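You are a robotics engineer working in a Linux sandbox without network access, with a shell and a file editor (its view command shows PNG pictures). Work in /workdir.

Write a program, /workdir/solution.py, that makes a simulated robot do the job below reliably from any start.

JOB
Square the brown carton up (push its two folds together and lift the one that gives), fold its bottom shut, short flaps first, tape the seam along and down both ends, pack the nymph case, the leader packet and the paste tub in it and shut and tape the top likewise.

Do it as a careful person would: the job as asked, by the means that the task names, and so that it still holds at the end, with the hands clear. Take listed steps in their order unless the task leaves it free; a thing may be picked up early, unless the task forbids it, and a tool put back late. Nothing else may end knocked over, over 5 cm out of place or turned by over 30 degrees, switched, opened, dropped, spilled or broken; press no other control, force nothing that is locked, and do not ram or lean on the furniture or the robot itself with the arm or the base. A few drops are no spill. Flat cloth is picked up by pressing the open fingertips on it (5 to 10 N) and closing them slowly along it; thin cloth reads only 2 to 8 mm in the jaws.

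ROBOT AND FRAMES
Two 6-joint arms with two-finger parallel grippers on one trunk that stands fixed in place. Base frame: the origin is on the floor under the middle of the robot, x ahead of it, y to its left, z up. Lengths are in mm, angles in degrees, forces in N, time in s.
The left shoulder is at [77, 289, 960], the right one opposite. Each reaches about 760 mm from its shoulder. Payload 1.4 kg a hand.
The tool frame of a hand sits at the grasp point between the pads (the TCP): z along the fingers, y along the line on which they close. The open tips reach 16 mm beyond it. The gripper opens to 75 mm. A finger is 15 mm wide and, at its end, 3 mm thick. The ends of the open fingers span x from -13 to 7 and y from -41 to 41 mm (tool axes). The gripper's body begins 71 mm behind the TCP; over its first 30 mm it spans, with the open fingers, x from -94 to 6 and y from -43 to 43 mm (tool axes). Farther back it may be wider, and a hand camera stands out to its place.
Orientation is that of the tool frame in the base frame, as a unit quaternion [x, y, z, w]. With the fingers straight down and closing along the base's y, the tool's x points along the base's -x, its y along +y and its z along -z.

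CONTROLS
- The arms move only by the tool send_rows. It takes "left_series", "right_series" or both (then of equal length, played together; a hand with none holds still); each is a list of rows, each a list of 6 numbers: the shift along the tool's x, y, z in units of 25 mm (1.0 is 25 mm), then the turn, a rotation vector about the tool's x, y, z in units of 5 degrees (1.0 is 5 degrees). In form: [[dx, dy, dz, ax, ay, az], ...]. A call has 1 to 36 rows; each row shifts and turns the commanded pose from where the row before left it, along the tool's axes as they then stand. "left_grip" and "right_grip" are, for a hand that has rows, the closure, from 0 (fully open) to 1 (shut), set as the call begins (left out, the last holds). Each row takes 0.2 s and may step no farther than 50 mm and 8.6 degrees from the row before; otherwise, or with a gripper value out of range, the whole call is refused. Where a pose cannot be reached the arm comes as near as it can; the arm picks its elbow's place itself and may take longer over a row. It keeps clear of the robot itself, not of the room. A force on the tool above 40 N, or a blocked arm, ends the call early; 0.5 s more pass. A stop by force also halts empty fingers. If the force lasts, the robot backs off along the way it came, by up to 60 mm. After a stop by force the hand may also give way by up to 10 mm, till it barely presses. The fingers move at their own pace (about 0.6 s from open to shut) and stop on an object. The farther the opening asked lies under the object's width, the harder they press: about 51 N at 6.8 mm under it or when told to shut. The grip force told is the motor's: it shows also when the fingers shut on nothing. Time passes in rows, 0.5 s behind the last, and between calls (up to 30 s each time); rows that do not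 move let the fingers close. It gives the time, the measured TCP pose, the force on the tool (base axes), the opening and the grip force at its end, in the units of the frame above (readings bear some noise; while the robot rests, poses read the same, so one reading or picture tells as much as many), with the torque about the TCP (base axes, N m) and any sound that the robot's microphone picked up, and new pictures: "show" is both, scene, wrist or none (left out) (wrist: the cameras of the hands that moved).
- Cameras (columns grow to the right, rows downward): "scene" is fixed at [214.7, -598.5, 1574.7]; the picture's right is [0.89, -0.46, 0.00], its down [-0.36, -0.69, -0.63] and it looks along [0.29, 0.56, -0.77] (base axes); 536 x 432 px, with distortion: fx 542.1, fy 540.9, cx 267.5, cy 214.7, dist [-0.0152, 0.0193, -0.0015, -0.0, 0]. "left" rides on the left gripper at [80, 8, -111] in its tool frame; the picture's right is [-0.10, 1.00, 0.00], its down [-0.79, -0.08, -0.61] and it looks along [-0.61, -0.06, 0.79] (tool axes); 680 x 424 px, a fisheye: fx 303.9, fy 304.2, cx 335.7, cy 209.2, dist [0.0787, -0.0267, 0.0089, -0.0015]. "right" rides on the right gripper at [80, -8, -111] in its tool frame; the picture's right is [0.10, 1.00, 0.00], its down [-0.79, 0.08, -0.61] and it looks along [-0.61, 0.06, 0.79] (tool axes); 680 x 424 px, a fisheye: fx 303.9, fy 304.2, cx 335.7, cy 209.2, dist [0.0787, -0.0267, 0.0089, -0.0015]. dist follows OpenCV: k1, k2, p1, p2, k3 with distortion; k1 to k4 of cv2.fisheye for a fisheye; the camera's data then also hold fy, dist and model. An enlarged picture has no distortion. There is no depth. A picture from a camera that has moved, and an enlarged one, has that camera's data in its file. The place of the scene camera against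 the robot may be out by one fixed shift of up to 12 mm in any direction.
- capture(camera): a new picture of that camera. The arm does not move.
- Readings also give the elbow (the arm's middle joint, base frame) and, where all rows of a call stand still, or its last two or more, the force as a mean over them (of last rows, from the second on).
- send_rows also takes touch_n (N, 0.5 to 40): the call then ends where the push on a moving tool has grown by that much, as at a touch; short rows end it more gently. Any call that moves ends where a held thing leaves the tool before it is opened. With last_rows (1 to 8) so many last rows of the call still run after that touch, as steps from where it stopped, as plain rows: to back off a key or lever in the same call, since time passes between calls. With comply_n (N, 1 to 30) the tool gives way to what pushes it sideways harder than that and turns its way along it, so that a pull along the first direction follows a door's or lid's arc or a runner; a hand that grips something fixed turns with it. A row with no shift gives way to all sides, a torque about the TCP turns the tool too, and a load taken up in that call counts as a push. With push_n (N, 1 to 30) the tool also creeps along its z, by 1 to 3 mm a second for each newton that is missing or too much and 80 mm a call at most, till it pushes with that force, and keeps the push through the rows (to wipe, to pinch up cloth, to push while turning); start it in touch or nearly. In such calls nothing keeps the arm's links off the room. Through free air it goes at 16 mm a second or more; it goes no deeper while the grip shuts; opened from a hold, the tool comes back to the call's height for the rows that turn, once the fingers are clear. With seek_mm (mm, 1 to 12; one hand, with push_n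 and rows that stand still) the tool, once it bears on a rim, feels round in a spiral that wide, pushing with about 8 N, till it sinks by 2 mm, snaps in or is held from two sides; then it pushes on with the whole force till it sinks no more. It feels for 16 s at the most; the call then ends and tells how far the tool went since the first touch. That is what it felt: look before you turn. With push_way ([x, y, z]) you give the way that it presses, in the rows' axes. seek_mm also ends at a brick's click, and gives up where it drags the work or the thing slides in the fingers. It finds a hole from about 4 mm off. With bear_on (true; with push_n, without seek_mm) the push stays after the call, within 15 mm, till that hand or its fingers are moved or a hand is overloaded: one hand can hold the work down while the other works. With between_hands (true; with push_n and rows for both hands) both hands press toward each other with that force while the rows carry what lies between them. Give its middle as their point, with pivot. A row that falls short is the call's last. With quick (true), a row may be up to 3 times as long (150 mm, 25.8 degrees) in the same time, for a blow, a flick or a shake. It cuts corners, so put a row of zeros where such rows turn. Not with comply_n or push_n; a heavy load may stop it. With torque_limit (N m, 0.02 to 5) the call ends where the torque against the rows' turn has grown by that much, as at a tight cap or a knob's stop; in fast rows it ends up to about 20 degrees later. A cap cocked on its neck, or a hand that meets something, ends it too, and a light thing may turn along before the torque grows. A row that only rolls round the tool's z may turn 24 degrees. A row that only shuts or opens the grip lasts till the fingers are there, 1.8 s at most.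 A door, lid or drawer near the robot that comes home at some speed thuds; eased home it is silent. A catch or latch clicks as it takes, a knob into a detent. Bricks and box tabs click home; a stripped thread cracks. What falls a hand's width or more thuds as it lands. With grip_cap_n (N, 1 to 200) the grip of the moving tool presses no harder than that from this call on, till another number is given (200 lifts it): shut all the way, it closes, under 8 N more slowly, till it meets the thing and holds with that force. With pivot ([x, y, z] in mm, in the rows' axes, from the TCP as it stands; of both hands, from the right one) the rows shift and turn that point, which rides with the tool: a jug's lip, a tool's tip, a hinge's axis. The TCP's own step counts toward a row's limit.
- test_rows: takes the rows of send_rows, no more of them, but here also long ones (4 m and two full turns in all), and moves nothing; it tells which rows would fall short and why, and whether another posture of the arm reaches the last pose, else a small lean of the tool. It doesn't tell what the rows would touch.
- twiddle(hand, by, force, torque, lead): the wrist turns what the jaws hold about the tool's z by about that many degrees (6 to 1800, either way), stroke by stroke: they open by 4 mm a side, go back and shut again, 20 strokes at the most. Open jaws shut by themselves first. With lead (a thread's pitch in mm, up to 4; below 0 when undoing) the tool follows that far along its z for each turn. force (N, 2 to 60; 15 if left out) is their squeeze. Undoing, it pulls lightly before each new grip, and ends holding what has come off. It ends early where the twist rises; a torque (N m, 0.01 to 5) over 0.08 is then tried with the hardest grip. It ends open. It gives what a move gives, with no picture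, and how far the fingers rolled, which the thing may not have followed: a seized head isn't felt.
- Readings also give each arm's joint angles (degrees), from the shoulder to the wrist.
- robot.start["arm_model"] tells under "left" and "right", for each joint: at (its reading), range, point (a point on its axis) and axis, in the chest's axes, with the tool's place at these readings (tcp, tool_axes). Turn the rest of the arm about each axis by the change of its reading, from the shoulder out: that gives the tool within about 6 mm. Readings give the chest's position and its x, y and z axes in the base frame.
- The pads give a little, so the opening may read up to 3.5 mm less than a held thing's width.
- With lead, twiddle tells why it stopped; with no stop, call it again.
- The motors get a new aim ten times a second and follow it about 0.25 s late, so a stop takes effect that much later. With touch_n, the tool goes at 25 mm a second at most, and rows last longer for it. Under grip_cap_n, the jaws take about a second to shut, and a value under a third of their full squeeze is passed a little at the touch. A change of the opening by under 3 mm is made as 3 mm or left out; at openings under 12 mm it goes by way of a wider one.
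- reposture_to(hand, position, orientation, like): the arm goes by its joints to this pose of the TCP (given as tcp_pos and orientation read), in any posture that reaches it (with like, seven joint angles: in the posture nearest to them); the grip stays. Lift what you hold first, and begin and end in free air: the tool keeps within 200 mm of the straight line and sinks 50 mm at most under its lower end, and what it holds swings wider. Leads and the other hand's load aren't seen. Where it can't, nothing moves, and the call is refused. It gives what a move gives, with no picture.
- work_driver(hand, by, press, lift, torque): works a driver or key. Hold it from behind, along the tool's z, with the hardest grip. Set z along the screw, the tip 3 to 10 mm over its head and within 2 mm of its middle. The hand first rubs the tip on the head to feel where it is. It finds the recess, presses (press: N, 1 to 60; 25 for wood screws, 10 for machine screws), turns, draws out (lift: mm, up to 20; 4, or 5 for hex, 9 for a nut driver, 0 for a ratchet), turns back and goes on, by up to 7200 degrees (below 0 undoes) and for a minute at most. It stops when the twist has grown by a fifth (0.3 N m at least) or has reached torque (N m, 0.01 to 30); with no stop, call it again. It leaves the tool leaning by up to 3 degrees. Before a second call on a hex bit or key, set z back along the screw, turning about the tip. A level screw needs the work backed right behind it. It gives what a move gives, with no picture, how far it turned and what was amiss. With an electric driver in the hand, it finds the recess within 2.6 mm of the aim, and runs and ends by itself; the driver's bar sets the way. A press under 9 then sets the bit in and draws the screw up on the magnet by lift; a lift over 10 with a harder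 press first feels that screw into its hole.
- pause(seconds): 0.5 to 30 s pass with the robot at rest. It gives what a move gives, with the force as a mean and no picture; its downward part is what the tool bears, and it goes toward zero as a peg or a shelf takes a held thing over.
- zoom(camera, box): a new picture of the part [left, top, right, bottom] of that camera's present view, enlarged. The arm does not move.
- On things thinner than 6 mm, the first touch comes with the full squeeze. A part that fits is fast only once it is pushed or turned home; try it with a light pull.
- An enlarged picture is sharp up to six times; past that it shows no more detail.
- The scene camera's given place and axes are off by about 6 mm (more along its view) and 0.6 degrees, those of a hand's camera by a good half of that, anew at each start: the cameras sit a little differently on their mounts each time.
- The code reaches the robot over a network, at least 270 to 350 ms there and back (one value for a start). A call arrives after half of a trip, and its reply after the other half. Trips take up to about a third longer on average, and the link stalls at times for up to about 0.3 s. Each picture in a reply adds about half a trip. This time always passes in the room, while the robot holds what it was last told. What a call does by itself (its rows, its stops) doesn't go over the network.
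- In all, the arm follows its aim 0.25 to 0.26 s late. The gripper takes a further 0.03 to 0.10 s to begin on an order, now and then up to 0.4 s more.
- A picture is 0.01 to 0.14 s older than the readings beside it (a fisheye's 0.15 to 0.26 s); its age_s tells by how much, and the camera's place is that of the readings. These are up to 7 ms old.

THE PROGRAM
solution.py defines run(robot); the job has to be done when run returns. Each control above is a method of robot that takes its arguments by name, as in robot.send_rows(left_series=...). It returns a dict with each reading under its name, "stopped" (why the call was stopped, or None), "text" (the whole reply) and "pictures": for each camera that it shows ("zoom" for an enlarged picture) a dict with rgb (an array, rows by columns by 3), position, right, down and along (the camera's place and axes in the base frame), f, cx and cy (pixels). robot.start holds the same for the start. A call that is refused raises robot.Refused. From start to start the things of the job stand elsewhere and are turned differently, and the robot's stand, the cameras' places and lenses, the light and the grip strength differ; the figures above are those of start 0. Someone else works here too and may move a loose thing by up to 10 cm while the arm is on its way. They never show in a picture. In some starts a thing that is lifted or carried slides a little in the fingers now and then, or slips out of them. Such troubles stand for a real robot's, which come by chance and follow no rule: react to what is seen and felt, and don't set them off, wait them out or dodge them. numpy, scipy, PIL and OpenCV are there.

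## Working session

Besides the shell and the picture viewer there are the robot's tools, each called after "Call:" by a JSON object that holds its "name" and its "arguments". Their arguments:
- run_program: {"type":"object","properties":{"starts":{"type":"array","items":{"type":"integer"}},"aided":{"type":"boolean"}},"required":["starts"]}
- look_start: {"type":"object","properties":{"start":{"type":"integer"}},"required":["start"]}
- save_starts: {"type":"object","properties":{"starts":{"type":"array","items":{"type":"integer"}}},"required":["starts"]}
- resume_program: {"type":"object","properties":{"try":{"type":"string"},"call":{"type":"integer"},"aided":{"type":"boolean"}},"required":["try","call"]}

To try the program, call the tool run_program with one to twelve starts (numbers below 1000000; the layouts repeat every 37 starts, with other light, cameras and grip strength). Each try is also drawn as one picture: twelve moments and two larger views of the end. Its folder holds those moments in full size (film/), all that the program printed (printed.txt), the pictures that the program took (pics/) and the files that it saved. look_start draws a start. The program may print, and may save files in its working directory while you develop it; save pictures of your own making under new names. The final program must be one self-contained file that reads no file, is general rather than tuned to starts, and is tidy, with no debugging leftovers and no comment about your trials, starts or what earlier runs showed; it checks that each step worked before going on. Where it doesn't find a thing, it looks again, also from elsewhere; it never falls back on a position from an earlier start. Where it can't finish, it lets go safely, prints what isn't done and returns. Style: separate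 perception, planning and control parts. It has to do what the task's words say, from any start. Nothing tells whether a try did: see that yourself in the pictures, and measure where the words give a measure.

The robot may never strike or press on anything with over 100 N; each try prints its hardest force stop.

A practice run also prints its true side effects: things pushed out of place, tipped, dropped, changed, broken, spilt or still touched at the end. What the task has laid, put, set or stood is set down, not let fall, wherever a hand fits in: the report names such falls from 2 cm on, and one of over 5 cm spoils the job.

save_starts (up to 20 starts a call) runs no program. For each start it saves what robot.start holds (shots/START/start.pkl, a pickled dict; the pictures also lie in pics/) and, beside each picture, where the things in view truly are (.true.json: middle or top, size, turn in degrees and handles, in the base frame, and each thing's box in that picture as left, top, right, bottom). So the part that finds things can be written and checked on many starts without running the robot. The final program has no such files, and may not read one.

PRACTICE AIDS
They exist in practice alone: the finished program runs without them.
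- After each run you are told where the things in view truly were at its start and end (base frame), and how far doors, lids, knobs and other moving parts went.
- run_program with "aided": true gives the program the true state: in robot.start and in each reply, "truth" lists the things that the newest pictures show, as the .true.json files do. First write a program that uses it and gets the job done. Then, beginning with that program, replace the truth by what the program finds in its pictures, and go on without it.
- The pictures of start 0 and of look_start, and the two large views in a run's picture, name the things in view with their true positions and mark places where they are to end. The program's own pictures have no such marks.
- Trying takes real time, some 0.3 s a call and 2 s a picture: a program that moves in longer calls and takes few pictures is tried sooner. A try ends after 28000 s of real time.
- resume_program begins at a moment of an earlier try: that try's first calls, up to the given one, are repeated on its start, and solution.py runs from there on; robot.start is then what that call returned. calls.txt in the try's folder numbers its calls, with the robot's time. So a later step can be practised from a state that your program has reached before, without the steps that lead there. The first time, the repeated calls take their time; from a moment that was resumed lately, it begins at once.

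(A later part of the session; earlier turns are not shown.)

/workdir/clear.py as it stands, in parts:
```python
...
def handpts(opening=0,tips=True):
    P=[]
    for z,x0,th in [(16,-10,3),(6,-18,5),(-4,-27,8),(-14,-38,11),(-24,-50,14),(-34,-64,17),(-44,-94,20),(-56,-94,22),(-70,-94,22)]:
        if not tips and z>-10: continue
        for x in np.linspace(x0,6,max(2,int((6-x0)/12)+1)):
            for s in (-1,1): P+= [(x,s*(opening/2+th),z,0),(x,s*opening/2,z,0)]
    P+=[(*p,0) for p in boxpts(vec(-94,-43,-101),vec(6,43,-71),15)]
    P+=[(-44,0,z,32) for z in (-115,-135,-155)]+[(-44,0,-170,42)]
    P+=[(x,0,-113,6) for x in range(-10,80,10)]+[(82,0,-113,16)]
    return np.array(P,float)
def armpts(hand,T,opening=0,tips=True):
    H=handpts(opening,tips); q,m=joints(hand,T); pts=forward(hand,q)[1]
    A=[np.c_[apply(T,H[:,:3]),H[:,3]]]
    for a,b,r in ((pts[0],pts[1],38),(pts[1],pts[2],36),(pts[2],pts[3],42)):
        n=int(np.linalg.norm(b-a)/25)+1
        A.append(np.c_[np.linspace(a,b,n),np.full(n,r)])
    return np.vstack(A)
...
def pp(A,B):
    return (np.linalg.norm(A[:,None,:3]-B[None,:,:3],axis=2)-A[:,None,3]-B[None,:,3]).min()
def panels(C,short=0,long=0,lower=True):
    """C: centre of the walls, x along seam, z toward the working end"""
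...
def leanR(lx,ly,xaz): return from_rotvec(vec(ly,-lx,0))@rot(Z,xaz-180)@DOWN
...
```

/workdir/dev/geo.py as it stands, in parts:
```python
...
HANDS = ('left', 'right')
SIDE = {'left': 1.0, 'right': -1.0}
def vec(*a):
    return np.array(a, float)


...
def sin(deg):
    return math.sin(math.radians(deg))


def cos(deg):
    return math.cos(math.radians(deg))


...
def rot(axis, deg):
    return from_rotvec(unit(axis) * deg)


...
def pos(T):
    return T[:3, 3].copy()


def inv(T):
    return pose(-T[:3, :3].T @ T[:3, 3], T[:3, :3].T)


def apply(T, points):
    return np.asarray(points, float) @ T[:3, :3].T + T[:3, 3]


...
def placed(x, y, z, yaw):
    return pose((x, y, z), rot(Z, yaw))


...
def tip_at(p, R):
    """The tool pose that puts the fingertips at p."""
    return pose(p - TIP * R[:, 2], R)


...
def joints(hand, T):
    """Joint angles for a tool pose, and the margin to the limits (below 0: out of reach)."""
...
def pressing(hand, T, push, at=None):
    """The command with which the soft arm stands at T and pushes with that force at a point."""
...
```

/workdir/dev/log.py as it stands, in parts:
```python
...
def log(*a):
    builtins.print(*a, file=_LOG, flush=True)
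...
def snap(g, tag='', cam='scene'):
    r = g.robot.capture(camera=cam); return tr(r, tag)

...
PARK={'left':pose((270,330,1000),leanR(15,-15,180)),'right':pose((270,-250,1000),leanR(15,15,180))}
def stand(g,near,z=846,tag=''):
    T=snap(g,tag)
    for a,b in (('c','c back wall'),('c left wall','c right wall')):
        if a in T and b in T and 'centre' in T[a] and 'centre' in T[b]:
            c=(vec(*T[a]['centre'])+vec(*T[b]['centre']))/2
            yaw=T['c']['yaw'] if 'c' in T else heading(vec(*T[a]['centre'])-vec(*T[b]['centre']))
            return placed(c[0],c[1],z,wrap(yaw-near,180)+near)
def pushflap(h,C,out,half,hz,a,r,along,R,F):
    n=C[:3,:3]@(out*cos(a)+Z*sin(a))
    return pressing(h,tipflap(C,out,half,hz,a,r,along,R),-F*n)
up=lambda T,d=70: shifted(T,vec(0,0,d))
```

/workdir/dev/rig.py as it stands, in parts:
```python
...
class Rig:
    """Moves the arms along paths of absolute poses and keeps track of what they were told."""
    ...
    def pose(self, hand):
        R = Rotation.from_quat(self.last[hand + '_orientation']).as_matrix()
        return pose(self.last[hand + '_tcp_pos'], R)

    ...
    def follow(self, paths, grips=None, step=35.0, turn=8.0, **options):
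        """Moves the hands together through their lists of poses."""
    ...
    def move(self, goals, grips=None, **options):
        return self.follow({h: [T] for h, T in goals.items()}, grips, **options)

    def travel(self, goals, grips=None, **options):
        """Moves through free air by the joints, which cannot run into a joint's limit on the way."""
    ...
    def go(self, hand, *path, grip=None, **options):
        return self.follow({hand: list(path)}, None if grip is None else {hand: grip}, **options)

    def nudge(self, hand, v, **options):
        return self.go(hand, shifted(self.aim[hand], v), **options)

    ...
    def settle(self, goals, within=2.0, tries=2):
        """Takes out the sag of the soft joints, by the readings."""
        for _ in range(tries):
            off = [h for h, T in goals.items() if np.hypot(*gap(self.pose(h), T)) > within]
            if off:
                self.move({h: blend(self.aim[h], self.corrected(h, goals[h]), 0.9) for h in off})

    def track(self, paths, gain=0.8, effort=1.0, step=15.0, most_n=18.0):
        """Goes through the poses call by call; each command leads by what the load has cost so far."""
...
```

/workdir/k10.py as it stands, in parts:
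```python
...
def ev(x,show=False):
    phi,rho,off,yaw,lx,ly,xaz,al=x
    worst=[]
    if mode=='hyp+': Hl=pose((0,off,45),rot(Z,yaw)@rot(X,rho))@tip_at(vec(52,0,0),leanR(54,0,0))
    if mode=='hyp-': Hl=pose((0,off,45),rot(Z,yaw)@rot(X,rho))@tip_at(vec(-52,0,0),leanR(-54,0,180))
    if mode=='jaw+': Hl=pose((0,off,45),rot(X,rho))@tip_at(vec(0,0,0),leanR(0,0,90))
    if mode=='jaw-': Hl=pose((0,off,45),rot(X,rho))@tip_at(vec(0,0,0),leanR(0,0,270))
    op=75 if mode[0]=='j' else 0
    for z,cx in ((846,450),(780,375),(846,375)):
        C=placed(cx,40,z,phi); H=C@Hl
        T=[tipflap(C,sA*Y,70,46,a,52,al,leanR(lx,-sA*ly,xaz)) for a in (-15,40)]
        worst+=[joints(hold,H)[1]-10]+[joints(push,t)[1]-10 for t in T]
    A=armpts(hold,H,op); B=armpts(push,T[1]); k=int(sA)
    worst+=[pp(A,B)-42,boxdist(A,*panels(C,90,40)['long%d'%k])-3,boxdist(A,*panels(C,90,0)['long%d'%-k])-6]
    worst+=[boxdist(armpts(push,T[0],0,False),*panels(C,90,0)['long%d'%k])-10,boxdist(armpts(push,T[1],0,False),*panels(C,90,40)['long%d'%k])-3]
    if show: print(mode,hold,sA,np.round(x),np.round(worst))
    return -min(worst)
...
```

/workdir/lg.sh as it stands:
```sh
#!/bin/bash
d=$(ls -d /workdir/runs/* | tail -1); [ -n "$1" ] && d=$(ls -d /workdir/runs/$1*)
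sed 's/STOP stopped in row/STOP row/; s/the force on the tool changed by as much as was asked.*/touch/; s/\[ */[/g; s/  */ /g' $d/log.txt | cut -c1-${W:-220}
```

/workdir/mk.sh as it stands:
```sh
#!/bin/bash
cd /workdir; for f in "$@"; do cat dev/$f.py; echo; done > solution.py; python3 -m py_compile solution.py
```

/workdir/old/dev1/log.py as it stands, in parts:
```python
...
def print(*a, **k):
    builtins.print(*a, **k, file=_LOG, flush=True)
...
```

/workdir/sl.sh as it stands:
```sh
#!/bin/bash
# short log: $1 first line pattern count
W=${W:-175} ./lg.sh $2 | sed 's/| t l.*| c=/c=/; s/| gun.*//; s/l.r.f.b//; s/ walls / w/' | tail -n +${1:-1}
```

Call:
{"name": "resume_program", "arguments": {"try": "027_start20", "call": 145, "aided": true}}

```text
start 20: the program ran to its end; ended at 289 s after 20 calls; force stops 0; side effects: swap carton right is still touched; swap carton back bottom is still touched; swap carton right bottom is still touched; swap carton left bottom is still touched; picture: runs/028_start20/film.png
truly, at the start (base frame, mm): brown carton middle [435.0, 180.0, 732.0], turned -90.0 degrees; nymph case middle [571.0, -183.0, 743.0], turned -118.0 degrees; brown carton inside top [395.0, 180.0, 803.0], turned -90.0 degrees; leader packet middle [448.0, -245.0, 744.0], turned -86.0 degrees; paste tub middle [355.0, -228.0, 746.0], turned 38.0 degrees; spool nut middle [460.0, -555.0, 775.0], turned -90.0 degrees; reel spool middle [460.0, -555.0, 759.0], turned -130.0 degrees; reel frame middle [466.0, -555.0, 754.0], turned -90.0 degrees; scrap tray middle [460.0, -355.0, 741.0], turned -87.0 degrees; brown carton front bottom flap middle [354.0, 180.0, 732.0], turned to 0.0 degrees (shut 90.0, open 0.0); brown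 carton left bottom flap middle [358.0, 210.0, 738.0], turned to 0.0 degrees (shut 90.0, open 0.0); brown carton back bottom flap middle [354.0, 40.0, 741.0], turned to 0.0 degrees (shut 90.0, open 0.0); brown carton right bottom flap middle [358.0, 10.0, 734.0], turned to -0.0 degrees (shut 90.0, open 0.0); brown carton left wall middle [435.0, 210.0, 738.0], turned to 2.0 degrees (shut 90.0, open 0.0); brown carton back wall middle [435.0, 40.0, 741.0], turned to 178.0 degrees (shut 90.0, open 0.0); brown carton right wall middle [435.0, 10.0, 734.0], turned to 2.0 degrees (shut 90.0, open 0.0)
truly, at the end (base frame, mm): brown carton middle [351.0, 121.0, 845.0], turned -139.0 degrees; nymph case middle [571.0, -183.0, 743.0], turned -118.0 degrees; brown carton inside top [398.0, 67.0, 885.0], turned -139.0 degrees; leader packet middle [448.0, -245.0, 744.0], turned -86.0 degrees; paste tub middle [355.0, -228.0, 746.0], turned 38.0 degrees; brown carton back bottom flap middle [437.0, 12.0, 928.0], turned to 7.0 degrees (shut 90.0, open 0.0); brown carton left bottom flap middle [444.0, 109.0, 890.0], turned to 85.8 degrees (shut 90.0, open 0.0); brown carton front bottom flap middle [350.0, 121.0, 926.0], turned to 0.1 degrees (shut 90.0, open 0.0); brown carton back wall middle [440.0, 8.0, 846.0], turned to 92.8 degrees (shut 90.0, open 0.0); brown carton left wall middle [472.0, 131.0, 846.0], turned to 87.2 degrees (shut 90.0, open 0.0); brown carton right bottom flap middle [340.0, 15.0, 865.0], turned to 129.1 degrees (shut 90.0, open 0.0); brown carton right wall middle [318.0, -3.0, 846.0], turned to 87.2 degrees (shut 90.0, open 0.0); brown carton left top flap middle [472.0, 130.0, 768.0], turned to 1.3 degrees (shut 90.0, open 0.0); brown carton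 front top flap middle [356.0, 115.0, 765.0], turned to 11.5 degrees (shut 90.0, open 0.0); brown carton back top flap middle [441.0, 7.0, 765.0], turned to -0.5 degrees (shut 90.0, open 0.0); brown carton right top flap middle [319.0, -3.0, 768.0], turned to -0.0 degrees (shut 90.0, open 0.0)
truly, parts that move: brown carton front bottom flap turns from 90 (shut) to 0 (open) degrees: 0 at the start, 0 to 0.1 on the way, 0.1 at the end; brown carton left bottom flap turns from 90 (shut) to 0 (open) degrees: 0 at the start, -0.4 to 107.6 on the way, 85.8 at the end; brown carton back bottom flap turns from 90 (shut) to 0 (open) degrees: 0 at the start, -1.4 to 7.1 on the way, 7 at the end; brown carton right bottom flap turns from 90 (shut) to 0 (open) degrees: -0 at the start, -0 to 130.5 on the way, 129.1 at the end; brown carton left wall turns from 90 (shut) to 0 (open) degrees: 2 at the start, 2 to 90.1 on the way, 87.2 at the end; brown carton back wall turns from 90 (shut) to 0 (open) degrees: 178 at the start, 89.9 to 178 on the way, 92.8 at the end; brown carton right wall turns from 90 (shut) to 0 (open) degrees: 2 at the start, 2 to 90.1 on the way, 87.2 at the end; brown carton right top flap turns from 90 (shut) to 0 (open) degrees: -0 at the start, -0 to -0 on the way, -0 at the end
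```

```bash
cd /workdir; ./sl.sh 1
```

```text
 T w90/90/90 | b  56/60/0/-1 c=363,101,846 y-143 t90
[406.5 43.5 846. ]
#1 t272 l 445,74,1011 d-3,-2,-6 r-2,1,1 F2,-3,0 w0 m17 
#2 t273 l 449,75,1017 d-3,-1,-6 r-1,2,0 F0,-1,-1 w0 m17 
 T hold w90/90/90 | b  56/60/0/-1 c=363,101,846 y-143 t90
#3 t276 l 448,76,964 d-3,0,2 r0,1,0 F0,1,1 w0 m22 
 T (64, 0, 100, 45) w90/90/90 | b  56/60/0/-1 c=363,101,846 y-143 t90
#4 t278 l 448,77,930 d-3,1,3 r1,1,0 F-1,1,3 w0 m23 
 T (64, 0, 70, 45) w90/90/90 | b  65/76/0/-1 c=367,102,846 y-143 t90
#5 t279 l 444,79,912 d1,-2,6 r0,0,-1 F-1,-1,4 w0 m24 
 T (62, 10, 52, 48) w90/90/90 | b  80/106/0/-1 c=364,105,846 y-143 t90
#6 t281 l 430,88,905 d3,-3,9 r0,0,-1 F1,-1,9 w0 m27 
 T (58, 24, 45, 54) w88/88/92 | b  85/129/0/-1 c=357,114,846 y-141 t90
#7 t282 l 430,89,905 d5,-4,13 r1,-2,-1 F2,0,12 w0 m28 
 T (58, 24, 45, 54) w88/88/92 | b  85/130/0/-1 c=357,115,846 y-141 t90
#8 t285 r 470,9,947 d4,2,-4 r0,-2,1 F2,2,0 w0 m46 
 T (0, 15) w88/88/92 | b  85/130/0/-1 c=357,115,846 y-141 t90
#9 t287 r 463,18,943 d10,1,-1 r1,-3,0 F6,0,1 w0 m46 
 T (30,) w88/88/92 | b  86/130/0/5 c=354,118,845 y-140 t90
#10 t288 r 459,23,934 d12,1,0 r1,-4,0 F5,-2,2 w0 m48 
 T (45,) w87/87/93 | b  86/129/0/7 c=351,121,845 y-139 t89
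```

```bash
cd /workdir; sed -i 's/(-44,-94,20),(-56/(-52,-94,20),(-60/; s/(-34,-64,17)/(-34,-64,17),(-44,-78,19)/' clear.py; sed -i 's/vec(52,0,0),leanR(54,0,0)/vec(60,0,0),leanR(39,0,0)/; s/vec(-52,0,0),leanR(-54,0,180)/vec(-60,0,0),leanR(-39,0,180)/' k10.py; (python3 k10.py hyp+ left -1 34 38 & python3 k10.py hyp+ left -1 30 45; wait)
cat > dev/x.py <<'E'
def run(robot):
    g=Rig(robot)
    C=stand(g,36); log(pos(C))
    RL={'left':leanR(15,-35,180),'right':leanR(36,36,206)}
    def long(h,a,s,F=0,r=48): return pushflap(h,C,SIDE[h]*Y,70,46,a,r,-SIDE[h]*s,RL[h],F)
    def hold(s,y,z,lean=39): return C@tip_at(vec(s,y,z),leanR(lean,0,0))
    g.travel({'left':hold(64,0,160)}); g.settle({'left':hold(64,0,160)},tries=1); snap(g,'hold')
    for p in ((64,0,100),(64,0,70),(62,10,52),(60,22,42),(60,22,42)):
        if g.track({'left':[hold(*p)]}): return
        snap(g,p)
    for A in ((0,15),(30,),(45,)):
        g.go('right',*[long('right',a,40,min(6,a/4)) for a in A],step=8); snap(g,A)
E
./mk.sh geo log rig x
```

```text
hyp+ left -1.0 [ 37.   6.  43.   2.  40.  40. 186.  40.] [ 9. 27. 32. 19. 31. 35. 19. 31. 35.  2. 16. -2. 16. 20.]
hyp+ left -1.0 [ 36.   3.  41.   2.  35.  50. 195.  35.] [ 8.  4. 22. 19. 21. 24. 19. 21. 24.  4. 15. -2. 21. 23.]
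```

Call:
{"name": "resume_program", "arguments": {"try": "027_start20", "call": 145, "aided": true}}

```text
start 20: the program ran to its end; ended at 290 s after 20 calls; force stops 0; side effects: swap carton left bottom is still touched; swap carton back bottom is still touched; swap carton right bottom is still touched; picture: runs/029_start20/film.png
truly, at the start (base frame, mm): brown carton middle [435.0, 180.0, 732.0], turned -90.0 degrees; nymph case middle [571.0, -183.0, 743.0], turned -118.0 degrees; brown carton inside top [395.0, 180.0, 803.0], turned -90.0 degrees; leader packet middle [448.0, -245.0, 744.0], turned -86.0 degrees; paste tub middle [355.0, -228.0, 746.0], turned 38.0 degrees; spool nut middle [460.0, -555.0, 775.0], turned -90.0 degrees; reel spool middle [460.0, -555.0, 759.0], turned -130.0 degrees; reel frame middle [466.0, -555.0, 754.0], turned -90.0 degrees; scrap tray middle [460.0, -355.0, 741.0], turned -87.0 degrees; brown carton front bottom flap middle [354.0, 180.0, 732.0], turned to 0.0 degrees (shut 90.0, open 0.0); brown carton left bottom flap middle [358.0, 210.0, 738.0], turned to 0.0 degrees (shut 90.0, open 0.0); brown carton back bottom flap middle [354.0, 40.0, 741.0], turned to 0.0 degrees (shut 90.0, open 0.0); brown carton right bottom flap middle [358.0, 10.0, 734.0], turned to -0.0 degrees (shut 90.0, open 0.0); brown carton left wall middle [435.0, 210.0, 738.0], turned to 2.0 degrees (shut 90.0, open 0.0); brown carton back wall middle [435.0, 40.0, 741.0], turned to 178.0 degrees (shut 90.0, open 0.0); brown carton right wall middle [435.0, 10.0, 734.0], turned to 2.0 degrees (shut 90.0, open 0.0)
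truly, at the end (base frame, mm): brown carton middle [350.0, 124.0, 846.0], turned -140.0 degrees; nymph case middle [571.0, -183.0, 743.0], turned -118.0 degrees; brown carton inside top [396.0, 69.0, 886.0], turned -140.0 degrees; leader packet middle [448.0, -245.0, 744.0], turned -86.0 degrees; brown carton back bottom flap middle [435.0, 13.0, 928.0], turned to 5.5 degrees (shut 90.0, open 0.0); brown carton left bottom flap middle [443.0, 111.0, 887.0], turned to 91.0 degrees (shut 90.0, open 0.0); brown carton left wall middle [472.0, 132.0, 846.0], turned to 87.2 degrees (shut 90.0, open 0.0); brown carton back wall middle [437.0, 10.0, 846.0], turned to 92.8 degrees (shut 90.0, open 0.0); brown carton front bottom flap middle [350.0, 124.0, 927.0], turned to 0.1 degrees (shut 90.0, open 0.0); brown carton right bottom flap middle [343.0, 23.0, 882.0], turned to 99.5 degrees (shut 90.0, open 0.0); brown carton left top flap middle [471.0, 132.0, 769.0], turned to 1.3 degrees (shut 90.0, open 0.0); brown carton right wall middle [316.0, 1.0, 846.0], turned to 87.2 degrees (shut 90.0, open 0.0); brown carton front top flap middle [353.0, 120.0, 765.0], turned to 6.9 degrees (shut 90.0, open 0.0); brown carton back top flap middle [437.0, 10.0, 765.0], turned to 0.1 degrees (shut 90.0, open 0.0); brown carton right top flap middle [316.0, 1.0, 769.0], turned to -0.0 degrees (shut 90.0, open 0.0); carton leaflet middle [699.0, 110.0, 863.0], turned -90.0 degrees
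truly, parts that move: brown carton front bottom flap turns from 90 (shut) to 0 (open) degrees: 0 at the start, 0 to 0.1 on the way, 0.1 at the end; brown carton left bottom flap turns from 90 (shut) to 0 (open) degrees: 0 at the start, 0 to 91 on the way, 91 at the end; brown carton back bottom flap turns from 90 (shut) to 0 (open) degrees: 0 at the start, -1.4 to 5.5 on the way, 5.5 at the end; brown carton right bottom flap turns from 90 (shut) to 0 (open) degrees: -0 at the start, -0 to 100 on the way, 99.5 at the end; brown carton left wall turns from 90 (shut) to 0 (open) degrees: 2 at the start, 2 to 91.5 on the way, 87.2 at the end; brown carton back wall turns from 90 (shut) to 0 (open) degrees: 178 at the start, 88.5 to 178 on the way, 92.8 at the end; brown carton right wall turns from 90 (shut) to 0 (open) degrees: 2 at the start, 2 to 91.5 on the way, 87.2 at the end; brown carton back top flap turns from 90 (shut) to 0 (open) degrees: 0.2 at the start, 0.1 to 0.3 on the way, 0.1 at the end
```

```bash
cd /workdir; W=200 ./lg.sh | sed 's/| gun.*//; s/l.r.f.b//g; s/ walls / w/' | tail -n +6
```

```text
#3 t276 l 448,77,963 d-3,0,0 r0,1,0 F0,1,1 w0 m21 
 T (64, 0, 100) w90/90/90 | b  56/60/0/-1 | t  1/-0/-0/0 | c=363,101,846 y-143 t90
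#4 t278 l 449,78,931 d-3,1,1 r0,1,0 F-1,0,2 w0 m21 
 T (64, 0, 70) w90/90/90 | b  64/63/0/-1 | t  1/-0/-0/0 | c=368,102,846 y-143 t90
#5 t279 l 445,81,912 d0,-1,2 r0,0,-1 F1,-2,3 w0 m22 
 T (62, 10, 52) w90/90/90 | b  80/87/0/-1 | t  1/-0/2/0 | c=367,106,846 y-142 t90
#6 t281 l 437,91,904 d4,-1,5 r1,-2,0 F2,-4,5 w0 m22 
 T (60, 22, 42) w92/92/88 | b  88/100/0/-1 | t  1/-0/4/0 | c=362,112,846 y-145 t90
#7 t283 l 436,90,903 d6,-2,7 r1,-2,0 F2,0,3 w0 m22 
 T (60, 22, 42) w91/91/89 | b  89/99/0/-1 | t  1/-0/4/0 | c=362,112,846 y-145 t90
#8 t285 r 472,9,948 d6,2,-3 r0,-2,0 F3,1,0 w0 m46 
 T (0, 15) w91/91/89 | b  90/100/0/2 | t  1/-0/5/0 | c=360,114,846 y-145 t89
#9 t287 r 462,17,942 d10,0,-2 r0,-3,0 F6,0,0 w0 m46 
 T (30,) w90/90/90 | b  91/100/0/5 | t  1/-0/7/0 | c=355,119,846 y-143 t89
#10 t289 r 458,24,934 d11,1,0 r1,-3,1 F5,-2,2 w0 m48 
 T (45,) w87/87/93 | b  91/100/0/6 | t  1/-0/7/0 | c=350,124,846 y-140 t90
```

```bash
cd /workdir; cat > dev/x.py <<'E'
def run(robot):
    g=Rig(robot)
    C=stand(g,36); log(pos(C))
    RL={'left':leanR(15,-35,180),'right':leanR(36,36,206)}
    def long(h,a,s,F=0,r=58): return pushflap(h,C,SIDE[h]*Y,70,46,a,r,-SIDE[h]*s,RL[h],F)
    def hold(s,y,z,Fy=0,Fz=0,lean=37):
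        return pressing('left',C@tip_at(vec(s,y,z),leanR(lean,0,0)),C[:3,:3]@vec(0,-Fy,-Fz),apply(C,(s-40,y,z)))
    g.travel({'left':hold(64,0,160)}); g.settle({'left':hold(64,0,160)},tries=1)
    g.go('left',hold(64,0,100),hold(64,20,85),hold(62,20,60,0,4),hold(60,20,38,0,8),step=10); snap(g,'held')
    g.go('right',long('right',-15,20))
    for a,F in ((0,1),(5,4),(15,6),(30,7),(45,7)):
        g.move({'right':long('right',a,20,F),'left':hold(60,20,38,F*0.8*cos(a),8)},step=6); snap(g,a)
E
./mk.sh geo log rig x
```

```text
(no output)
```

Call:
{"name": "resume_program", "arguments": {"try": "027_start20", "call": 145, "aided": true}}

```text
start 20: the program ran to its end; ended at 288 s after 16 calls; force stops 0; side effects: swap carton left bottom is still touched; swap carton back bottom is still touched; swap carton right bottom is still touched; picture: runs/030_start20/film.png
truly, at the start (base frame, mm): brown carton middle [435.0, 180.0, 732.0], turned -90.0 degrees; nymph case middle [571.0, -183.0, 743.0], turned -118.0 degrees; brown carton inside top [395.0, 180.0, 803.0], turned -90.0 degrees; leader packet middle [448.0, -245.0, 744.0], turned -86.0 degrees; paste tub middle [355.0, -228.0, 746.0], turned 38.0 degrees; spool nut middle [460.0, -555.0, 775.0], turned -90.0 degrees; reel spool middle [460.0, -555.0, 759.0], turned -130.0 degrees; reel frame middle [466.0, -555.0, 754.0], turned -90.0 degrees; scrap tray middle [460.0, -355.0, 741.0], turned -87.0 degrees; brown carton front bottom flap middle [354.0, 180.0, 732.0], turned to 0.0 degrees (shut 90.0, open 0.0); brown carton left bottom flap middle [358.0, 210.0, 738.0], turned to 0.0 degrees (shut 90.0, open 0.0); brown carton back bottom flap middle [354.0, 40.0, 741.0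], turned to 0.0 degrees (shut 90.0, open 0.0); brown carton right bottom flap middle [358.0, 10.0, 734.0], turned to -0.0 degrees (shut 90.0, open 0.0); brown carton left wall middle [435.0, 210.0, 738.0], turned to 2.0 degrees (shut 90.0, open 0.0); brown carton back wall middle [435.0, 40.0, 741.0], turned to 178.0 degrees (shut 90.0, open 0.0); brown carton right wall middle [435.0, 10.0, 734.0], turned to 2.0 degrees (shut 90.0, open 0.0)
truly, at the end (base frame, mm): brown carton middle [364.0, 105.0, 846.0], turned -143.0 degrees; nymph case middle [571.0, -183.0, 743.0], turned -118.0 degrees; brown carton inside top [408.0, 47.0, 886.0], turned -143.0 degrees; leader packet middle [448.0, -245.0, 744.0], turned -86.0 degrees; paste tub middle [355.0, -228.0, 746.0], turned 38.0 degrees; brown carton back bottom flap middle [449.0, -8.0, 928.0], turned to 4.5 degrees (shut 90.0, open 0.0); brown carton left bottom flap middle [461.0, 88.0, 882.0], turned to 100.0 degrees (shut 90.0, open 0.0); brown carton front bottom flap middle [364.0, 105.0, 928.0], turned to 0.1 degrees (shut 90.0, open 0.0); brown carton left wall middle [489.0, 109.0, 846.0], turned to 89.9 degrees (shut 90.0, open 0.0); brown carton back wall middle [451.0, -10.0, 846.0], turned to 90.1 degrees (shut 90.0, open 0.0); brown carton right bottom flap middle [354.0, 7.0, 879.0], turned to 105.0 degrees (shut 90.0, open 0.0); brown carton left top flap middle [488.0, 108.0, 769.0], turned to 1.2 degrees (shut 90.0, open 0.0); brown carton front top flap middle [365.0, 104.0, 765.0], turned to 1.7 degrees (shut 90.0, open 0.0); brown carton right wall middle [326.0, -14.0, 846.0], turned to 89.9 degrees (shut 90.0, open 0.0); brown carton back top flap middle [451.0, -10.0, 765.0], turned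 to 0.3 degrees (shut 90.0, open 0.0); brown carton right top flap middle [326.0, -14.0, 769.0], turned to -0.0 degrees (shut 90.0, open 0.0)
truly, parts that move: brown carton front bottom flap turns from 90 (shut) to 0 (open) degrees: 0 at the start, 0 to 0.1 on the way, 0.1 at the end; brown carton left bottom flap turns from 90 (shut) to 0 (open) degrees: 0 at the start, 0 to 101.9 on the way, 100 at the end; brown carton back bottom flap turns from 90 (shut) to 0 (open) degrees: 0 at the start, -1.4 to 8.4 on the way, 4.5 at the end; brown carton right bottom flap turns from 90 (shut) to 0 (open) degrees: -0 at the start, -0 to 108 on the way, 105 at the end; brown carton left wall turns from 90 (shut) to 0 (open) degrees: 2 at the start, 2 to 90.1 on the way, 89.9 at the end; brown carton back wall turns from 90 (shut) to 0 (open) degrees: 178 at the start, 89.9 to 178 on the way, 90.1 at the end; brown carton right wall turns from 90 (shut) to 0 (open) degrees: 2 at the start, 2 to 90.1 on the way, 89.9 at the end; brown carton back top flap turns from 90 (shut) to 0 (open) degrees: 0.2 at the start, 0.2 to 0.9 on the way, 0.3 at the end
```

```bash
cd /workdir; W=200 ./lg.sh | sed 's/| gun.*//; s/l.r.f.b//g; s/ walls / w/' | tail -n +5
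```

```text
#3 t278 l 430,91,892 d3,3,10 r2,-1,0 F0,2,6 w0 m21 
 T held w90/90/90 | b  100/104/0/-1 | t  1/-0/-0/0 | c=366,103,846 y-143 t90
#4 t279 r 481,-29,952 d4,2,-4 r0,0,0 F3,1,0 w0 m46 
#5 t281 r 469,-16,957 d4,1,-4 r0,-1,1 F4,1,0 w0 m46 l 429,90,889 d1,4,7 r2,-1,0 F1,-1,6 w0 m21 
 T 0 w90/90/90 | b  102/108/0/-1 | t  1/-0/-0/0 | c=366,103,846 y-143 t90
#6 t283 r 463,-10,958 d9,-1,-5 r-1,-2,0 F5,-1,0 w0 m44 l 430,88,889 d-3,9,6 r3,0,0 F-1,4,4 w0 m21 
 T 5 w90/90/90 | b  102/106/0/4 | t  1/-0/-1/1 | c=366,102,846 y-143 t90
#7 t284 r 459,-6,957 d9,0,-5 r0,-3,0 F3,-2,-2 w0 m44 l 430,87,889 d-3,8,6 r3,0,0 F-2,4,5 w0 m21 right hand o (row 3: the arm would meet the other arm; short by 5.0 mm and 1.0 degrees)
 T 15 w90/90/90 | b  102/107/0/8 | t  1/-0/-0/1 | c=366,102,846 y-143 t90
#8 t286 r 460,-7,957 d0,0,0 r0,0,0 F1,-1,1 w0 m46 l 430,89,890 d0,0,0 r0,0,0 F-1,1,3 w0 m20 stopped in row 2 (left hand): the arm was blocked (hand on something outside); the command 
 T 30 w90/90/90 | b  102/107/0/7 | t  1/-0/1/0 | c=365,104,846 y-143 t90
#9 t288 r 462,-7,954 d0,0,0 r0,0,0 F-2,-2,-1 w0 m47 l 430,90,892 d0,0,0 r0,0,0 F0,0,4 w0 m20 stopped in row 4 (left hand): the arm was blocked (hand on something outside); the command 
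 T 45 w90/90/90 | b  100/105/0/4 | t  1/-0/2/0 | c=364,105,846 y-143 t90
```

```bash
cd /workdir; cat >> clear.py <<'E'
def tipflap(C,out,half,hz,a,r,along,R):
    side=np.cross(Z,out)
    p=out*(half-r*sin(a)+8.5*cos(a))+Z*(hz+r*cos(a)+8.5*sin(a))+side*along
    return C@tip_at(p,R)
def sidedist(P,B,half,sgn):
    """signed distance of points from a thin panel (normal = thinnest axis), counting the wrong side as negative"""
    q=apply(inv(B),P[:,:3]); k=int(np.argmin(half)); o=[i for i in range(3) if i!=k]
    e=np.linalg.norm(np.maximum(np.abs(q[:,o])-half[o],0),axis=1); d=sgn*q[:,k]-half[k]
    return (np.where(d>0,np.hypot(d,e),np.where(e>0,e,np.maximum(d,-(half[2]-q[:,2]))))-P[:,3]).min()
E
cat > k10.py <<'E'
from clear import *
from scipy.optimize import differential_evolution
import sys
mode,hold,sA,phi0,Bang=sys.argv[1],sys.argv[2],float(sys.argv[3]),(float(sys.argv[4]),float(sys.argv[5])),float(sys.argv[6])
push='right' if hold=='left' else 'left'
def ev(x,show=False):
    phi,rho,off,yaw,lx,ly,xaz,al=x
    worst=[]
    if mode=='hyp+': Hl=pose((0,off,42),rot(Z,yaw)@rot(X,rho))@tip_at(vec(60,0,0),leanR(37,0,0))
    if mode=='hyp-': Hl=pose((0,off,42),rot(Z,yaw)@rot(X,rho))@tip_at(vec(-60,0,0),leanR(-37,0,180))
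    if mode=='jaw+': Hl=pose((0,off,42),rot(X,rho))@tip_at(vec(0,0,0),leanR(0,0,90))
    if mode=='jaw-': Hl=pose((0,off,42),rot(X,rho))@tip_at(vec(0,0,0),leanR(0,0,270))
    op=75 if mode[0]=='j' else 0
    for z,cx in ((846,450),(780,375),(846,375)):
        C=placed(cx,40,z,phi); H=C@Hl
        T=[tipflap(C,sA*Y,70,46,a,55,al,leanR(lx,-sA*ly,xaz)) for a in (-15,35)]
        worst+=[joints(hold,H)[1]-10,min(joints(push,t)[1]-10 for t in T)]
    A=armpts(hold,H,op); B=armpts(push,T[1]); k=int(sA)
    worst+=[pp(A,B)-55,sidedist(A,*panels(C,90,35)['long%d'%k],-k)-8,sidedist(A,*panels(C,90,Bang)['long%d'%-k],k)-8]
    worst+=[sidedist(armpts(push,T[0],0,False),*panels(C,90,0)['long%d'%k],k)-0]
    if show: print(mode,hold,sA,Bang,np.round(x),np.round(worst))
    return -min(worst)
r=differential_evolution(ev,[phi0,(-50,50),(-50,50),(-20,20),(-50,55),(10,70),(0,360),(-45,45)],popsize=8,maxiter=45,seed=1,tol=0,polish=False)
ev(r.x,True)
E
(python3 k10.py hyp+ left -1 30 45 0; python3 k10.py hyp+ left -1 30 45 -25; python3 k10.py hyp- left 1 60 90 -25) & (python3 k10.py jaw+ left -1 25 45 0; python3 k10.py jaw+ left -1 25 45 -25;  python3 k10.py jaw- right 1 20 45 -25); wait
```

```text
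hyp+ left -1.0 0.0 [ 31. -15.   7.   6.  29.  64. 213.  44.] [ 6.  0. 15. 10. 15. 10. -8. -6. -8. 38.]
jaw+ left -1.0 0.0 [ 26. -20.  35.  -3.  17.  62. 133.   3.] [28.  2. 49. 14. 35. 14. -4. 16. -4. 40.]
jaw+ left -1.0 -25.0 [ 26. -26.  42. -15.  46.  63. 145.   5.] [37. 11. 44. 13. 43. 13.  8. 31.  8. 37.]
hyp+ left -1.0 -25.0 [ 32. -20.  14.   7.  53.  67. 209.  45.] [ 9.  7. 19. 10. 19. 10.  4.  3.  4. 34.]
jaw- right 1.0 -25.0 [ 20.  33. -35.   2.  15.  59. 193.   8.] [ 4. 30. 34.  7. 21. 15.  5. 34.  4. 37.]
hyp- left 1.0 -25.0 [ 76.  13. -19.   2.  29.  33. 216.  44.] [-0. 44.  1. 36.  1. 45.  0.  2.  0. 26.]
```

```bash
cd /workdir; cat > dev/x.py <<'E'
def run(robot):
    g=Rig(robot)
    g.nudge('right',vec(0,0,70)); g.travel({'left':PARK['left']})
    C=stand(g,36); log(pos(C))
    def short(a,F=0,r=50): return pushflap('right',C,-X,100,42,a,r,0,leanR(5,0,180),F)
    g.travel({'right':up(short(55),70)})
    def inn(top=135): g.go('right',*[short(a,3) for a in (60,80,100,120,top)],step=10)
    def out(): g.go('right',*[short(a) for a in (120,90,60)],step=15)
    inn(); snap(g,'in'); out(); snap(g,'out')
    inn(); robot.pause(seconds=25); snap(g,'in25'); out(); snap(g,'out')
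    for k in range(3):
        for j in range(3): inn(); out()
        snap(g,'3 cycles')
    robot.pause(seconds=20); snap(g,'wait')
    g.go('left',up(C@tip_at(vec(-112,45,15),leanR(0,-60,90)),0)@pose((0,0,-80))) if 0 else None
    inn(150); snap(g,'in150'); out(); snap(g,'out')
E
./mk.sh geo log rig x
```

```text
(no output)
```

Call:
{"name": "resume_program", "arguments": {"try": "027_start20", "call": 145, "aided": true}}

```text
start 20: the program ran to its end; ended at 385 s after 40 calls; force stops 0; side effects: none; picture: runs/031_start20/film.png
truly, at the start (base frame, mm): brown carton middle [435.0, 180.0, 732.0], turned -90.0 degrees; nymph case middle [571.0, -183.0, 743.0], turned -118.0 degrees; brown carton inside top [395.0, 180.0, 803.0], turned -90.0 degrees; leader packet middle [448.0, -245.0, 744.0], turned -86.0 degrees; paste tub middle [355.0, -228.0, 746.0], turned 38.0 degrees; spool nut middle [460.0, -555.0, 775.0], turned -90.0 degrees; reel spool middle [460.0, -555.0, 759.0], turned -130.0 degrees; reel frame middle [466.0, -555.0, 754.0], turned -90.0 degrees; scrap tray middle [460.0, -355.0, 741.0], turned -87.0 degrees; brown carton front bottom flap middle [354.0, 180.0, 732.0], turned to 0.0 degrees (shut 90.0, open 0.0); brown carton left bottom flap middle [358.0, 210.0, 738.0], turned to 0.0 degrees (shut 90.0, open 0.0); brown carton back bottom flap middle [354.0, 40.0, 741.0], turned to 0.0 degrees (shut 90.0, open 0.0); brown carton right bottom flap middle [358.0, 10.0, 734.0], turned to -0.0 degrees (shut 90.0, open 0.0); brown carton left wall middle [435.0, 210.0, 738.0], turned to 2.0 degrees (shut 90.0, open 0.0); brown carton back wall middle [435.0, 40.0, 741.0], turned to 178.0 degrees (shut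 90.0, open 0.0); brown carton right wall middle [435.0, 10.0, 734.0], turned to 2.0 degrees (shut 90.0, open 0.0)
truly, at the end (base frame, mm): brown carton middle [337.0, 82.0, 846.0], turned -145.0 degrees; nymph case middle [571.0, -183.0, 743.0], turned -118.0 degrees; brown carton inside top [378.0, 23.0, 886.0], turned -145.0 degrees; leader packet middle [448.0, -245.0, 744.0], turned -86.0 degrees; paste tub middle [355.0, -228.0, 746.0], turned 38.0 degrees; brown carton right bottom flap middle [322.0, -18.0, 895.0], turned to 78.6 degrees (shut 90.0, open 0.0); brown carton back bottom flap middle [416.0, -39.0, 928.0], turned to -1.3 degrees (shut 90.0, open 0.0); brown carton front bottom flap middle [337.0, 82.0, 928.0], turned to 0.1 degrees (shut 90.0, open 0.0); brown carton left bottom flap middle [435.0, 64.0, 908.0], turned to 56.0 degrees (shut 90.0, open 0.0); brown carton back wall middle [416.0, -38.0, 846.0], turned to 91.9 degrees (shut 90.0, open 0.0); brown carton right wall middle [293.0, -37.0, 846.0], turned to 88.1 degrees (shut 90.0, open 0.0); brown carton left wall middle [459.0, 80.0, 846.0], turned to 88.1 degrees (shut 90.0, open 0.0); brown carton back top flap middle [416.0, -38.0, 765.0], turned to 0.2 degrees (shut 90.0, open 0.0); brown carton right top flap middle [293.0, -37.0, 769.0], turned to -0.0 degrees (shut 90.0, open 0.0); brown carton front top flap middle [337.0, 81.0, 765.0], turned to 0.7 degrees (shut 90.0, open 0.0); brown carton left top flap middle [459.0, 80.0, 769.0], turned to 1.1 degrees (shut 90.0, open 0.0)
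truly, parts that move: brown carton front bottom flap turns from 90 (shut) to 0 (open) degrees: 0 at the start, 0 to 0.1 on the way, 0.1 at the end; brown carton left bottom flap turns from 90 (shut) to 0 (open) degrees: 0 at the start, 0 to 63 on the way, 56 at the end; brown carton back bottom flap turns from 90 (shut) to 0 (open) degrees: 0 at the start, -1.4 to 0 on the way, -1.3 at the end; brown carton right bottom flap turns from 90 (shut) to 0 (open) degrees: -0 at the start, -0 to 132.9 on the way, 78.6 at the end; brown carton left wall turns from 90 (shut) to 0 (open) degrees: 2 at the start, 2 to 90.1 on the way, 88.1 at the end; brown carton back wall turns from 90 (shut) to 0 (open) degrees: 178 at the start, 89.9 to 178 on the way, 91.9 at the end; brown carton right wall turns from 90 (shut) to 0 (open) degrees: 2 at the start, 2 to 90.1 on the way, 88.1 at the end; brown carton back top flap turns from 90 (shut) to 0 (open) degrees: 0.2 at the start, 0 to 0.5 on the way, 0.2 at the end
```

```bash
cd /workdir; W=200 ./sl.sh 1 | grep -v '^#'; ./sl.sh | sed -n '6p;10p'
```

```text
 T w90/90/90 | b  56/60/0/-1 c=363,101,846 y-143 t90
[406.5 43.5 846. ]
 T in w89/89/91 | b  56/133/0/-1 c=351,91,846 y-143 t90
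 T out w89/89/91 | b  56/72/0/-1 c=351,91,846 y-143 t90
 T in25 w89/89/91 | b  56/131/0/-1 c=350,90,846 y-143 t90
 T out w89/89/91 | b  56/79/0/-1 c=350,90,846 y-143 t90
 T 3 cycles w88/88/92 | b  56/78/0/-1 c=339,80,846 y-144 t90
 T 3 cycles w88/88/92 | b  56/79/0/-1 c=340,82,846 y-144 t90
 T 3 cycles w88/88/92 | b  56/79/0/-1 c=339,83,846 y-145 t90
 T wait w88/88/92 | b  56/79/0/-1 c=339,83,846 y-145 t90
 T in150 w88/88/92 | b  63/94/0/-1 c=341,84,850 y-145 t90
 T out w88/88/92 | b  56/79/0/-1 c=337,82,846 y-145 t90
#4 t280 r 354,3,869 d4,3,-4 r1,-2,1 F3,3,2 w0 m22 
#6 t286 r 354,2,869 d4,2,-4 r1,-2,1 F3,4,3 w0 m22 
```

```bash
cd /workdir
cat > dev/x.py <<'E'
def run(robot):
    g=Rig(robot)
    C=stand(g,36); log(pos(C))
    def short(h,a,F=0,r=43):
        t=np.clip((a-80)/50,0,1)
        R=leanR(-10+5*t,-25+3*t,90) if h=='left' else leanR(45-20*t,0,180)
        return pushflap(h,C,SIDE[h]*X,100,42,a,r,0,R,F)
    g.move({h:up(short(h,-25),62) for h in HANDS},{'left':1,'right':1})
    g.move({h:short(h,-25) for h in HANDS},step=15)
    for A in ((0,15,30,45,60,75,90),(105,120,135),(145,),(155,)):
        g.follow({h:[short(h,a,min(5.5,a/4) if a<80 else 4) for a in A] for h in HANDS},step=8); snap(g,A)
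    robot.pause(seconds=15)
    g.follow({h:[short(h,a) for a in (130,105,80,55)]+[up(short(h,55),60)] for h in HANDS},step=15)
    C=stand(g,36); log(pos(C))
    RL={'left':leanR(15,-38,180),'right':leanR(20,38,180)}
    def long(h,a,F=0,r=48): return pushflap(h,C,SIDE[h]*Y,70,46,a,r,0,RL[h],F)
    g.travel({h:up(long(h,-25),60) for h in HANDS})
    g.move({h:long(h,-25) for h in HANDS},step=15)
    for a,F in ((0,2),(10,7),(20,9),(30,9),(45,8),(60,7)):
        if g.move({h:long(h,a,F) for h in HANDS},step=8): break
        snap(g,a)
E
./mk.sh geo log rig x
```

```text
(no output)
```

Call:
{"name": "resume_program", "arguments": {"try": "025_start20", "call": 130, "aided": true}}

```text
start 20: the program ran to its end; ended at 300 s after 28 calls; force stops 0; side effects: swap carton back bottom is still touched; swap carton front bottom is still touched; picture: runs/032_start20/film.png
truly, at the start (base frame, mm): brown carton middle [435.0, 180.0, 732.0], turned -90.0 degrees; nymph case middle [571.0, -183.0, 743.0], turned -118.0 degrees; brown carton inside top [395.0, 180.0, 803.0], turned -90.0 degrees; leader packet middle [448.0, -245.0, 744.0], turned -86.0 degrees; paste tub middle [355.0, -228.0, 746.0], turned 38.0 degrees; spool nut middle [460.0, -555.0, 775.0], turned -90.0 degrees; reel spool middle [460.0, -555.0, 759.0], turned -130.0 degrees; reel frame middle [466.0, -555.0, 754.0], turned -90.0 degrees; scrap tray middle [460.0, -355.0, 741.0], turned -87.0 degrees; brown carton front bottom flap middle [354.0, 180.0, 732.0], turned to 0.0 degrees (shut 90.0, open 0.0); brown carton left bottom flap middle [358.0, 210.0, 738.0], turned to 0.0 degrees (shut 90.0, open 0.0); brown carton back bottom flap middle [354.0, 40.0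, 741.0], turned to 0.0 degrees (shut 90.0, open 0.0); brown carton right bottom flap middle [358.0, 10.0, 734.0], turned to -0.0 degrees (shut 90.0, open 0.0); brown carton left wall middle [435.0, 210.0, 738.0], turned to 2.0 degrees (shut 90.0, open 0.0); brown carton back wall middle [435.0, 40.0, 741.0], turned to 178.0 degrees (shut 90.0, open 0.0); brown carton right wall middle [435.0, 10.0, 734.0], turned to 2.0 degrees (shut 90.0, open 0.0)
truly, at the end (base frame, mm): brown carton middle [349.0, 120.0, 844.0], turned -144.0 degrees; nymph case middle [571.0, -183.0, 743.0], turned -118.0 degrees; brown carton inside top [391.0, 63.0, 885.0], turned -144.0 degrees; leader packet middle [448.0, -245.0, 744.0], turned -86.0 degrees; paste tub middle [355.0, -228.0, 746.0], turned 38.0 degrees; brown carton back bottom flap middle [422.0, 10.0, 926.0], turned to 16.5 degrees (shut 90.0, open 0.0); brown carton front bottom flap middle [368.0, 94.0, 903.0], turned to 69.1 degrees (shut 90.0, open 0.0); brown carton back wall middle [429.0, 1.0, 846.0], turned to 92.7 degrees (shut 90.0, open 0.0); brown carton right bottom flap middle [336.0, 21.0, 885.0], turned to 94.0 degrees (shut 90.0, open 0.0); brown carton left bottom flap middle [441.0, 102.0, 885.0], turned to 92.6 degrees (shut 90.0, open 0.0); brown carton right wall middle [307.0, 0.0, 845.0], turned to 87.3 degrees (shut 90.0, open 0.0); brown carton left wall middle [471.0, 121.0, 845.0], turned to 87.3 degrees (shut 90.0, open 0.0); brown carton back top flap middle [430.0, -1.0, 765.0], turned to -1.5 degrees (shut 90.0, open 0.0); brown carton front top flap middle [355.0, 112.0, 764.0], turned to 14.9 degrees (shut 90.0, open 0.0); brown carton right top flap middle [308.0, -1.0, 768.0], turned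 to -0.0 degrees (shut 90.0, open 0.0); brown carton left top flap middle [471.0, 120.0, 768.0], turned to 1.2 degrees (shut 90.0, open 0.0)
truly, parts that move: brown carton front bottom flap turns from 90 (shut) to 0 (open) degrees: 0 at the start, 0 to 69.1 on the way, 69.1 at the end; brown carton left bottom flap turns from 90 (shut) to 0 (open) degrees: 0 at the start, -0.4 to 152.8 on the way, 92.6 at the end; brown carton back bottom flap turns from 90 (shut) to 0 (open) degrees: 0 at the start, -1.4 to 22.8 on the way, 16.5 at the end; brown carton right bottom flap turns from 90 (shut) to 0 (open) degrees: -0 at the start, -0 to 156 on the way, 94 at the end; brown carton left wall turns from 90 (shut) to 0 (open) degrees: 2 at the start, 2 to 89.8 on the way, 87.3 at the end; brown carton back wall turns from 90 (shut) to 0 (open) degrees: 178 at the start, 90.2 to 178 on the way, 92.7 at the end; brown carton right wall turns from 90 (shut) to 0 (open) degrees: 2 at the start, 2 to 89.8 on the way, 87.3 at the end; brown carton right top flap turns from 90 (shut) to 0 (open) degrees: -0 at the start, -0 to -0 on the way, -0 at the end
```

```bash
cd /workdir; ./sl.sh 5
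```

```text
#3 t258 l 454,97,905 d8,6,-1 r1,-2,0 F4,2,4 w0 m36 r 343,6,906 d0,6,7 r2,-1,0 F-4,-3,6 w0 m58 
 T (0, 15, 30, 45, 60, 75, 90) w90/90/90 | b  91/97/0/-1 c=362,102,846 y-143 t90
#4 t260 l 455,97,876 d-7,0,1 r-1,2,0 F0,0,3 w0 m44 r 346,6,878 d11,13,8 r3,-3,0 F1,0,2 w0 m53 
 T (105, 120, 135) w90/90/90 | b  131/138/0/-1 c=362,102,846 y-143 t90
#5 t262 l 459,100,870 d-9,0,0 r-1,2,0 F-2,-1,3 w0 m45 r 337,1,870 d8,12,6 r2,-2,0 F5,3,3 w0 m54 
 T (145,) w90/90/90 | b  140/156/0/-1 c=362,102,846 y-143 t90
#6 t263 l 464,103,866 d-11,0,-1 r-1,3,1 F-4,0,3 w0 m46 r 336,0,868 d12,15,9 r3,-3,0 F4,2,4 w0 m56 
 T (155,) w90/90/90 | b  151/156/0/-1 c=362,102,846 y-143 t90
#7 t283 l 464,98,992 d4,3,-2 r0,-1,1 F-3,2,-2 w0 m16 r 339,4,993 d-1,5,2 r1,0,0 F1,0,-1 w0 m63 
 T w90/90/90 | b  93/94/0/-1 c=362,101,846 y-143 t90
[404.5 43. 846. ]
#8 t287 l 333,130,999 d-4,3,-5 r1,1,-1 F1,1,1 w0 m49 r 468,-35,1003 d5,7,0 r0,-3,-1 F-2,-1,-2 w0 m-7 right hand ooint 4 at its end (1 is at the shoulder); short by 10.0 mm and
#9 t289 l 332,130,940 d-5,4,-4 r1,1,0 F0,2,1 w0 m37 r 459,-44,941 d-7,2,-2 r-1,0,0 F4,1,1 w0 m15 
#10 t291 l 350,110,953 d-3,3,-5 r1,1,0 F-2,1,0 w0 m42 r 446,-26,949 d-3,2,-5 r-1,-1,1 F2,0,-2 w0 m17 
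 T 0 w89/89/91 | b  93/94/0/0 c=361,102,846 y-143 t90
#11 t293 l 354,104,952 d-12,11,-16 r3,3,0 F-6,5,0 w0 m43 r 437,-18,950 d3,-3,-9 r-2,-3,0 F8,-3,0 w0 m18 
 T 10 w88/88/92 | b  93/94/11/9 c=360,105,847 y-144 t90
#12 t294 l 358,98,950 d-12,13,-16 r4,3,0 F-5,7,1 w0 m44 r 434,-12,948 d7,-5,-8 r-2,-4,0 F9,-5,3 w0 m19 
 T 20 w88/88/92 | b  93/94/18/16 c=360,105,846 y-143 t90
#13 t296 l 362,93,946 d-10,11,-12 r3,3,0 F-6,6,3 w0 m45 r 430,-7,944 d6,-4,-6 r-2,-3,0 F8,-5,3 w0 m22 
 T 30 w89/89/91 | b  93/94/29/22 c=359,107,846 y-143 t90
#14 t298 l 365,88,935 d-6,9,-8 r2,2,0 F-4,6,2 w0 m46 r 426,-3,935 d4,-3,-3 r-1,-3,0 F8,-6,5 w0 m25 
 T 45 w88/88/92 | b  93/94/49/23 c=354,114,846 y-143 t90
#15 t299 l 365,88,920 d-5,10,-7 r2,2,0 F-3,5,3 w0 m46 r 426,0,922 d5,-4,-4 r-2,-3,0 F6,-6,4 w0 m29 
 T 60 w87/87/93 | b  93/94/69/16 c=349,120,844 y-144 t89
```

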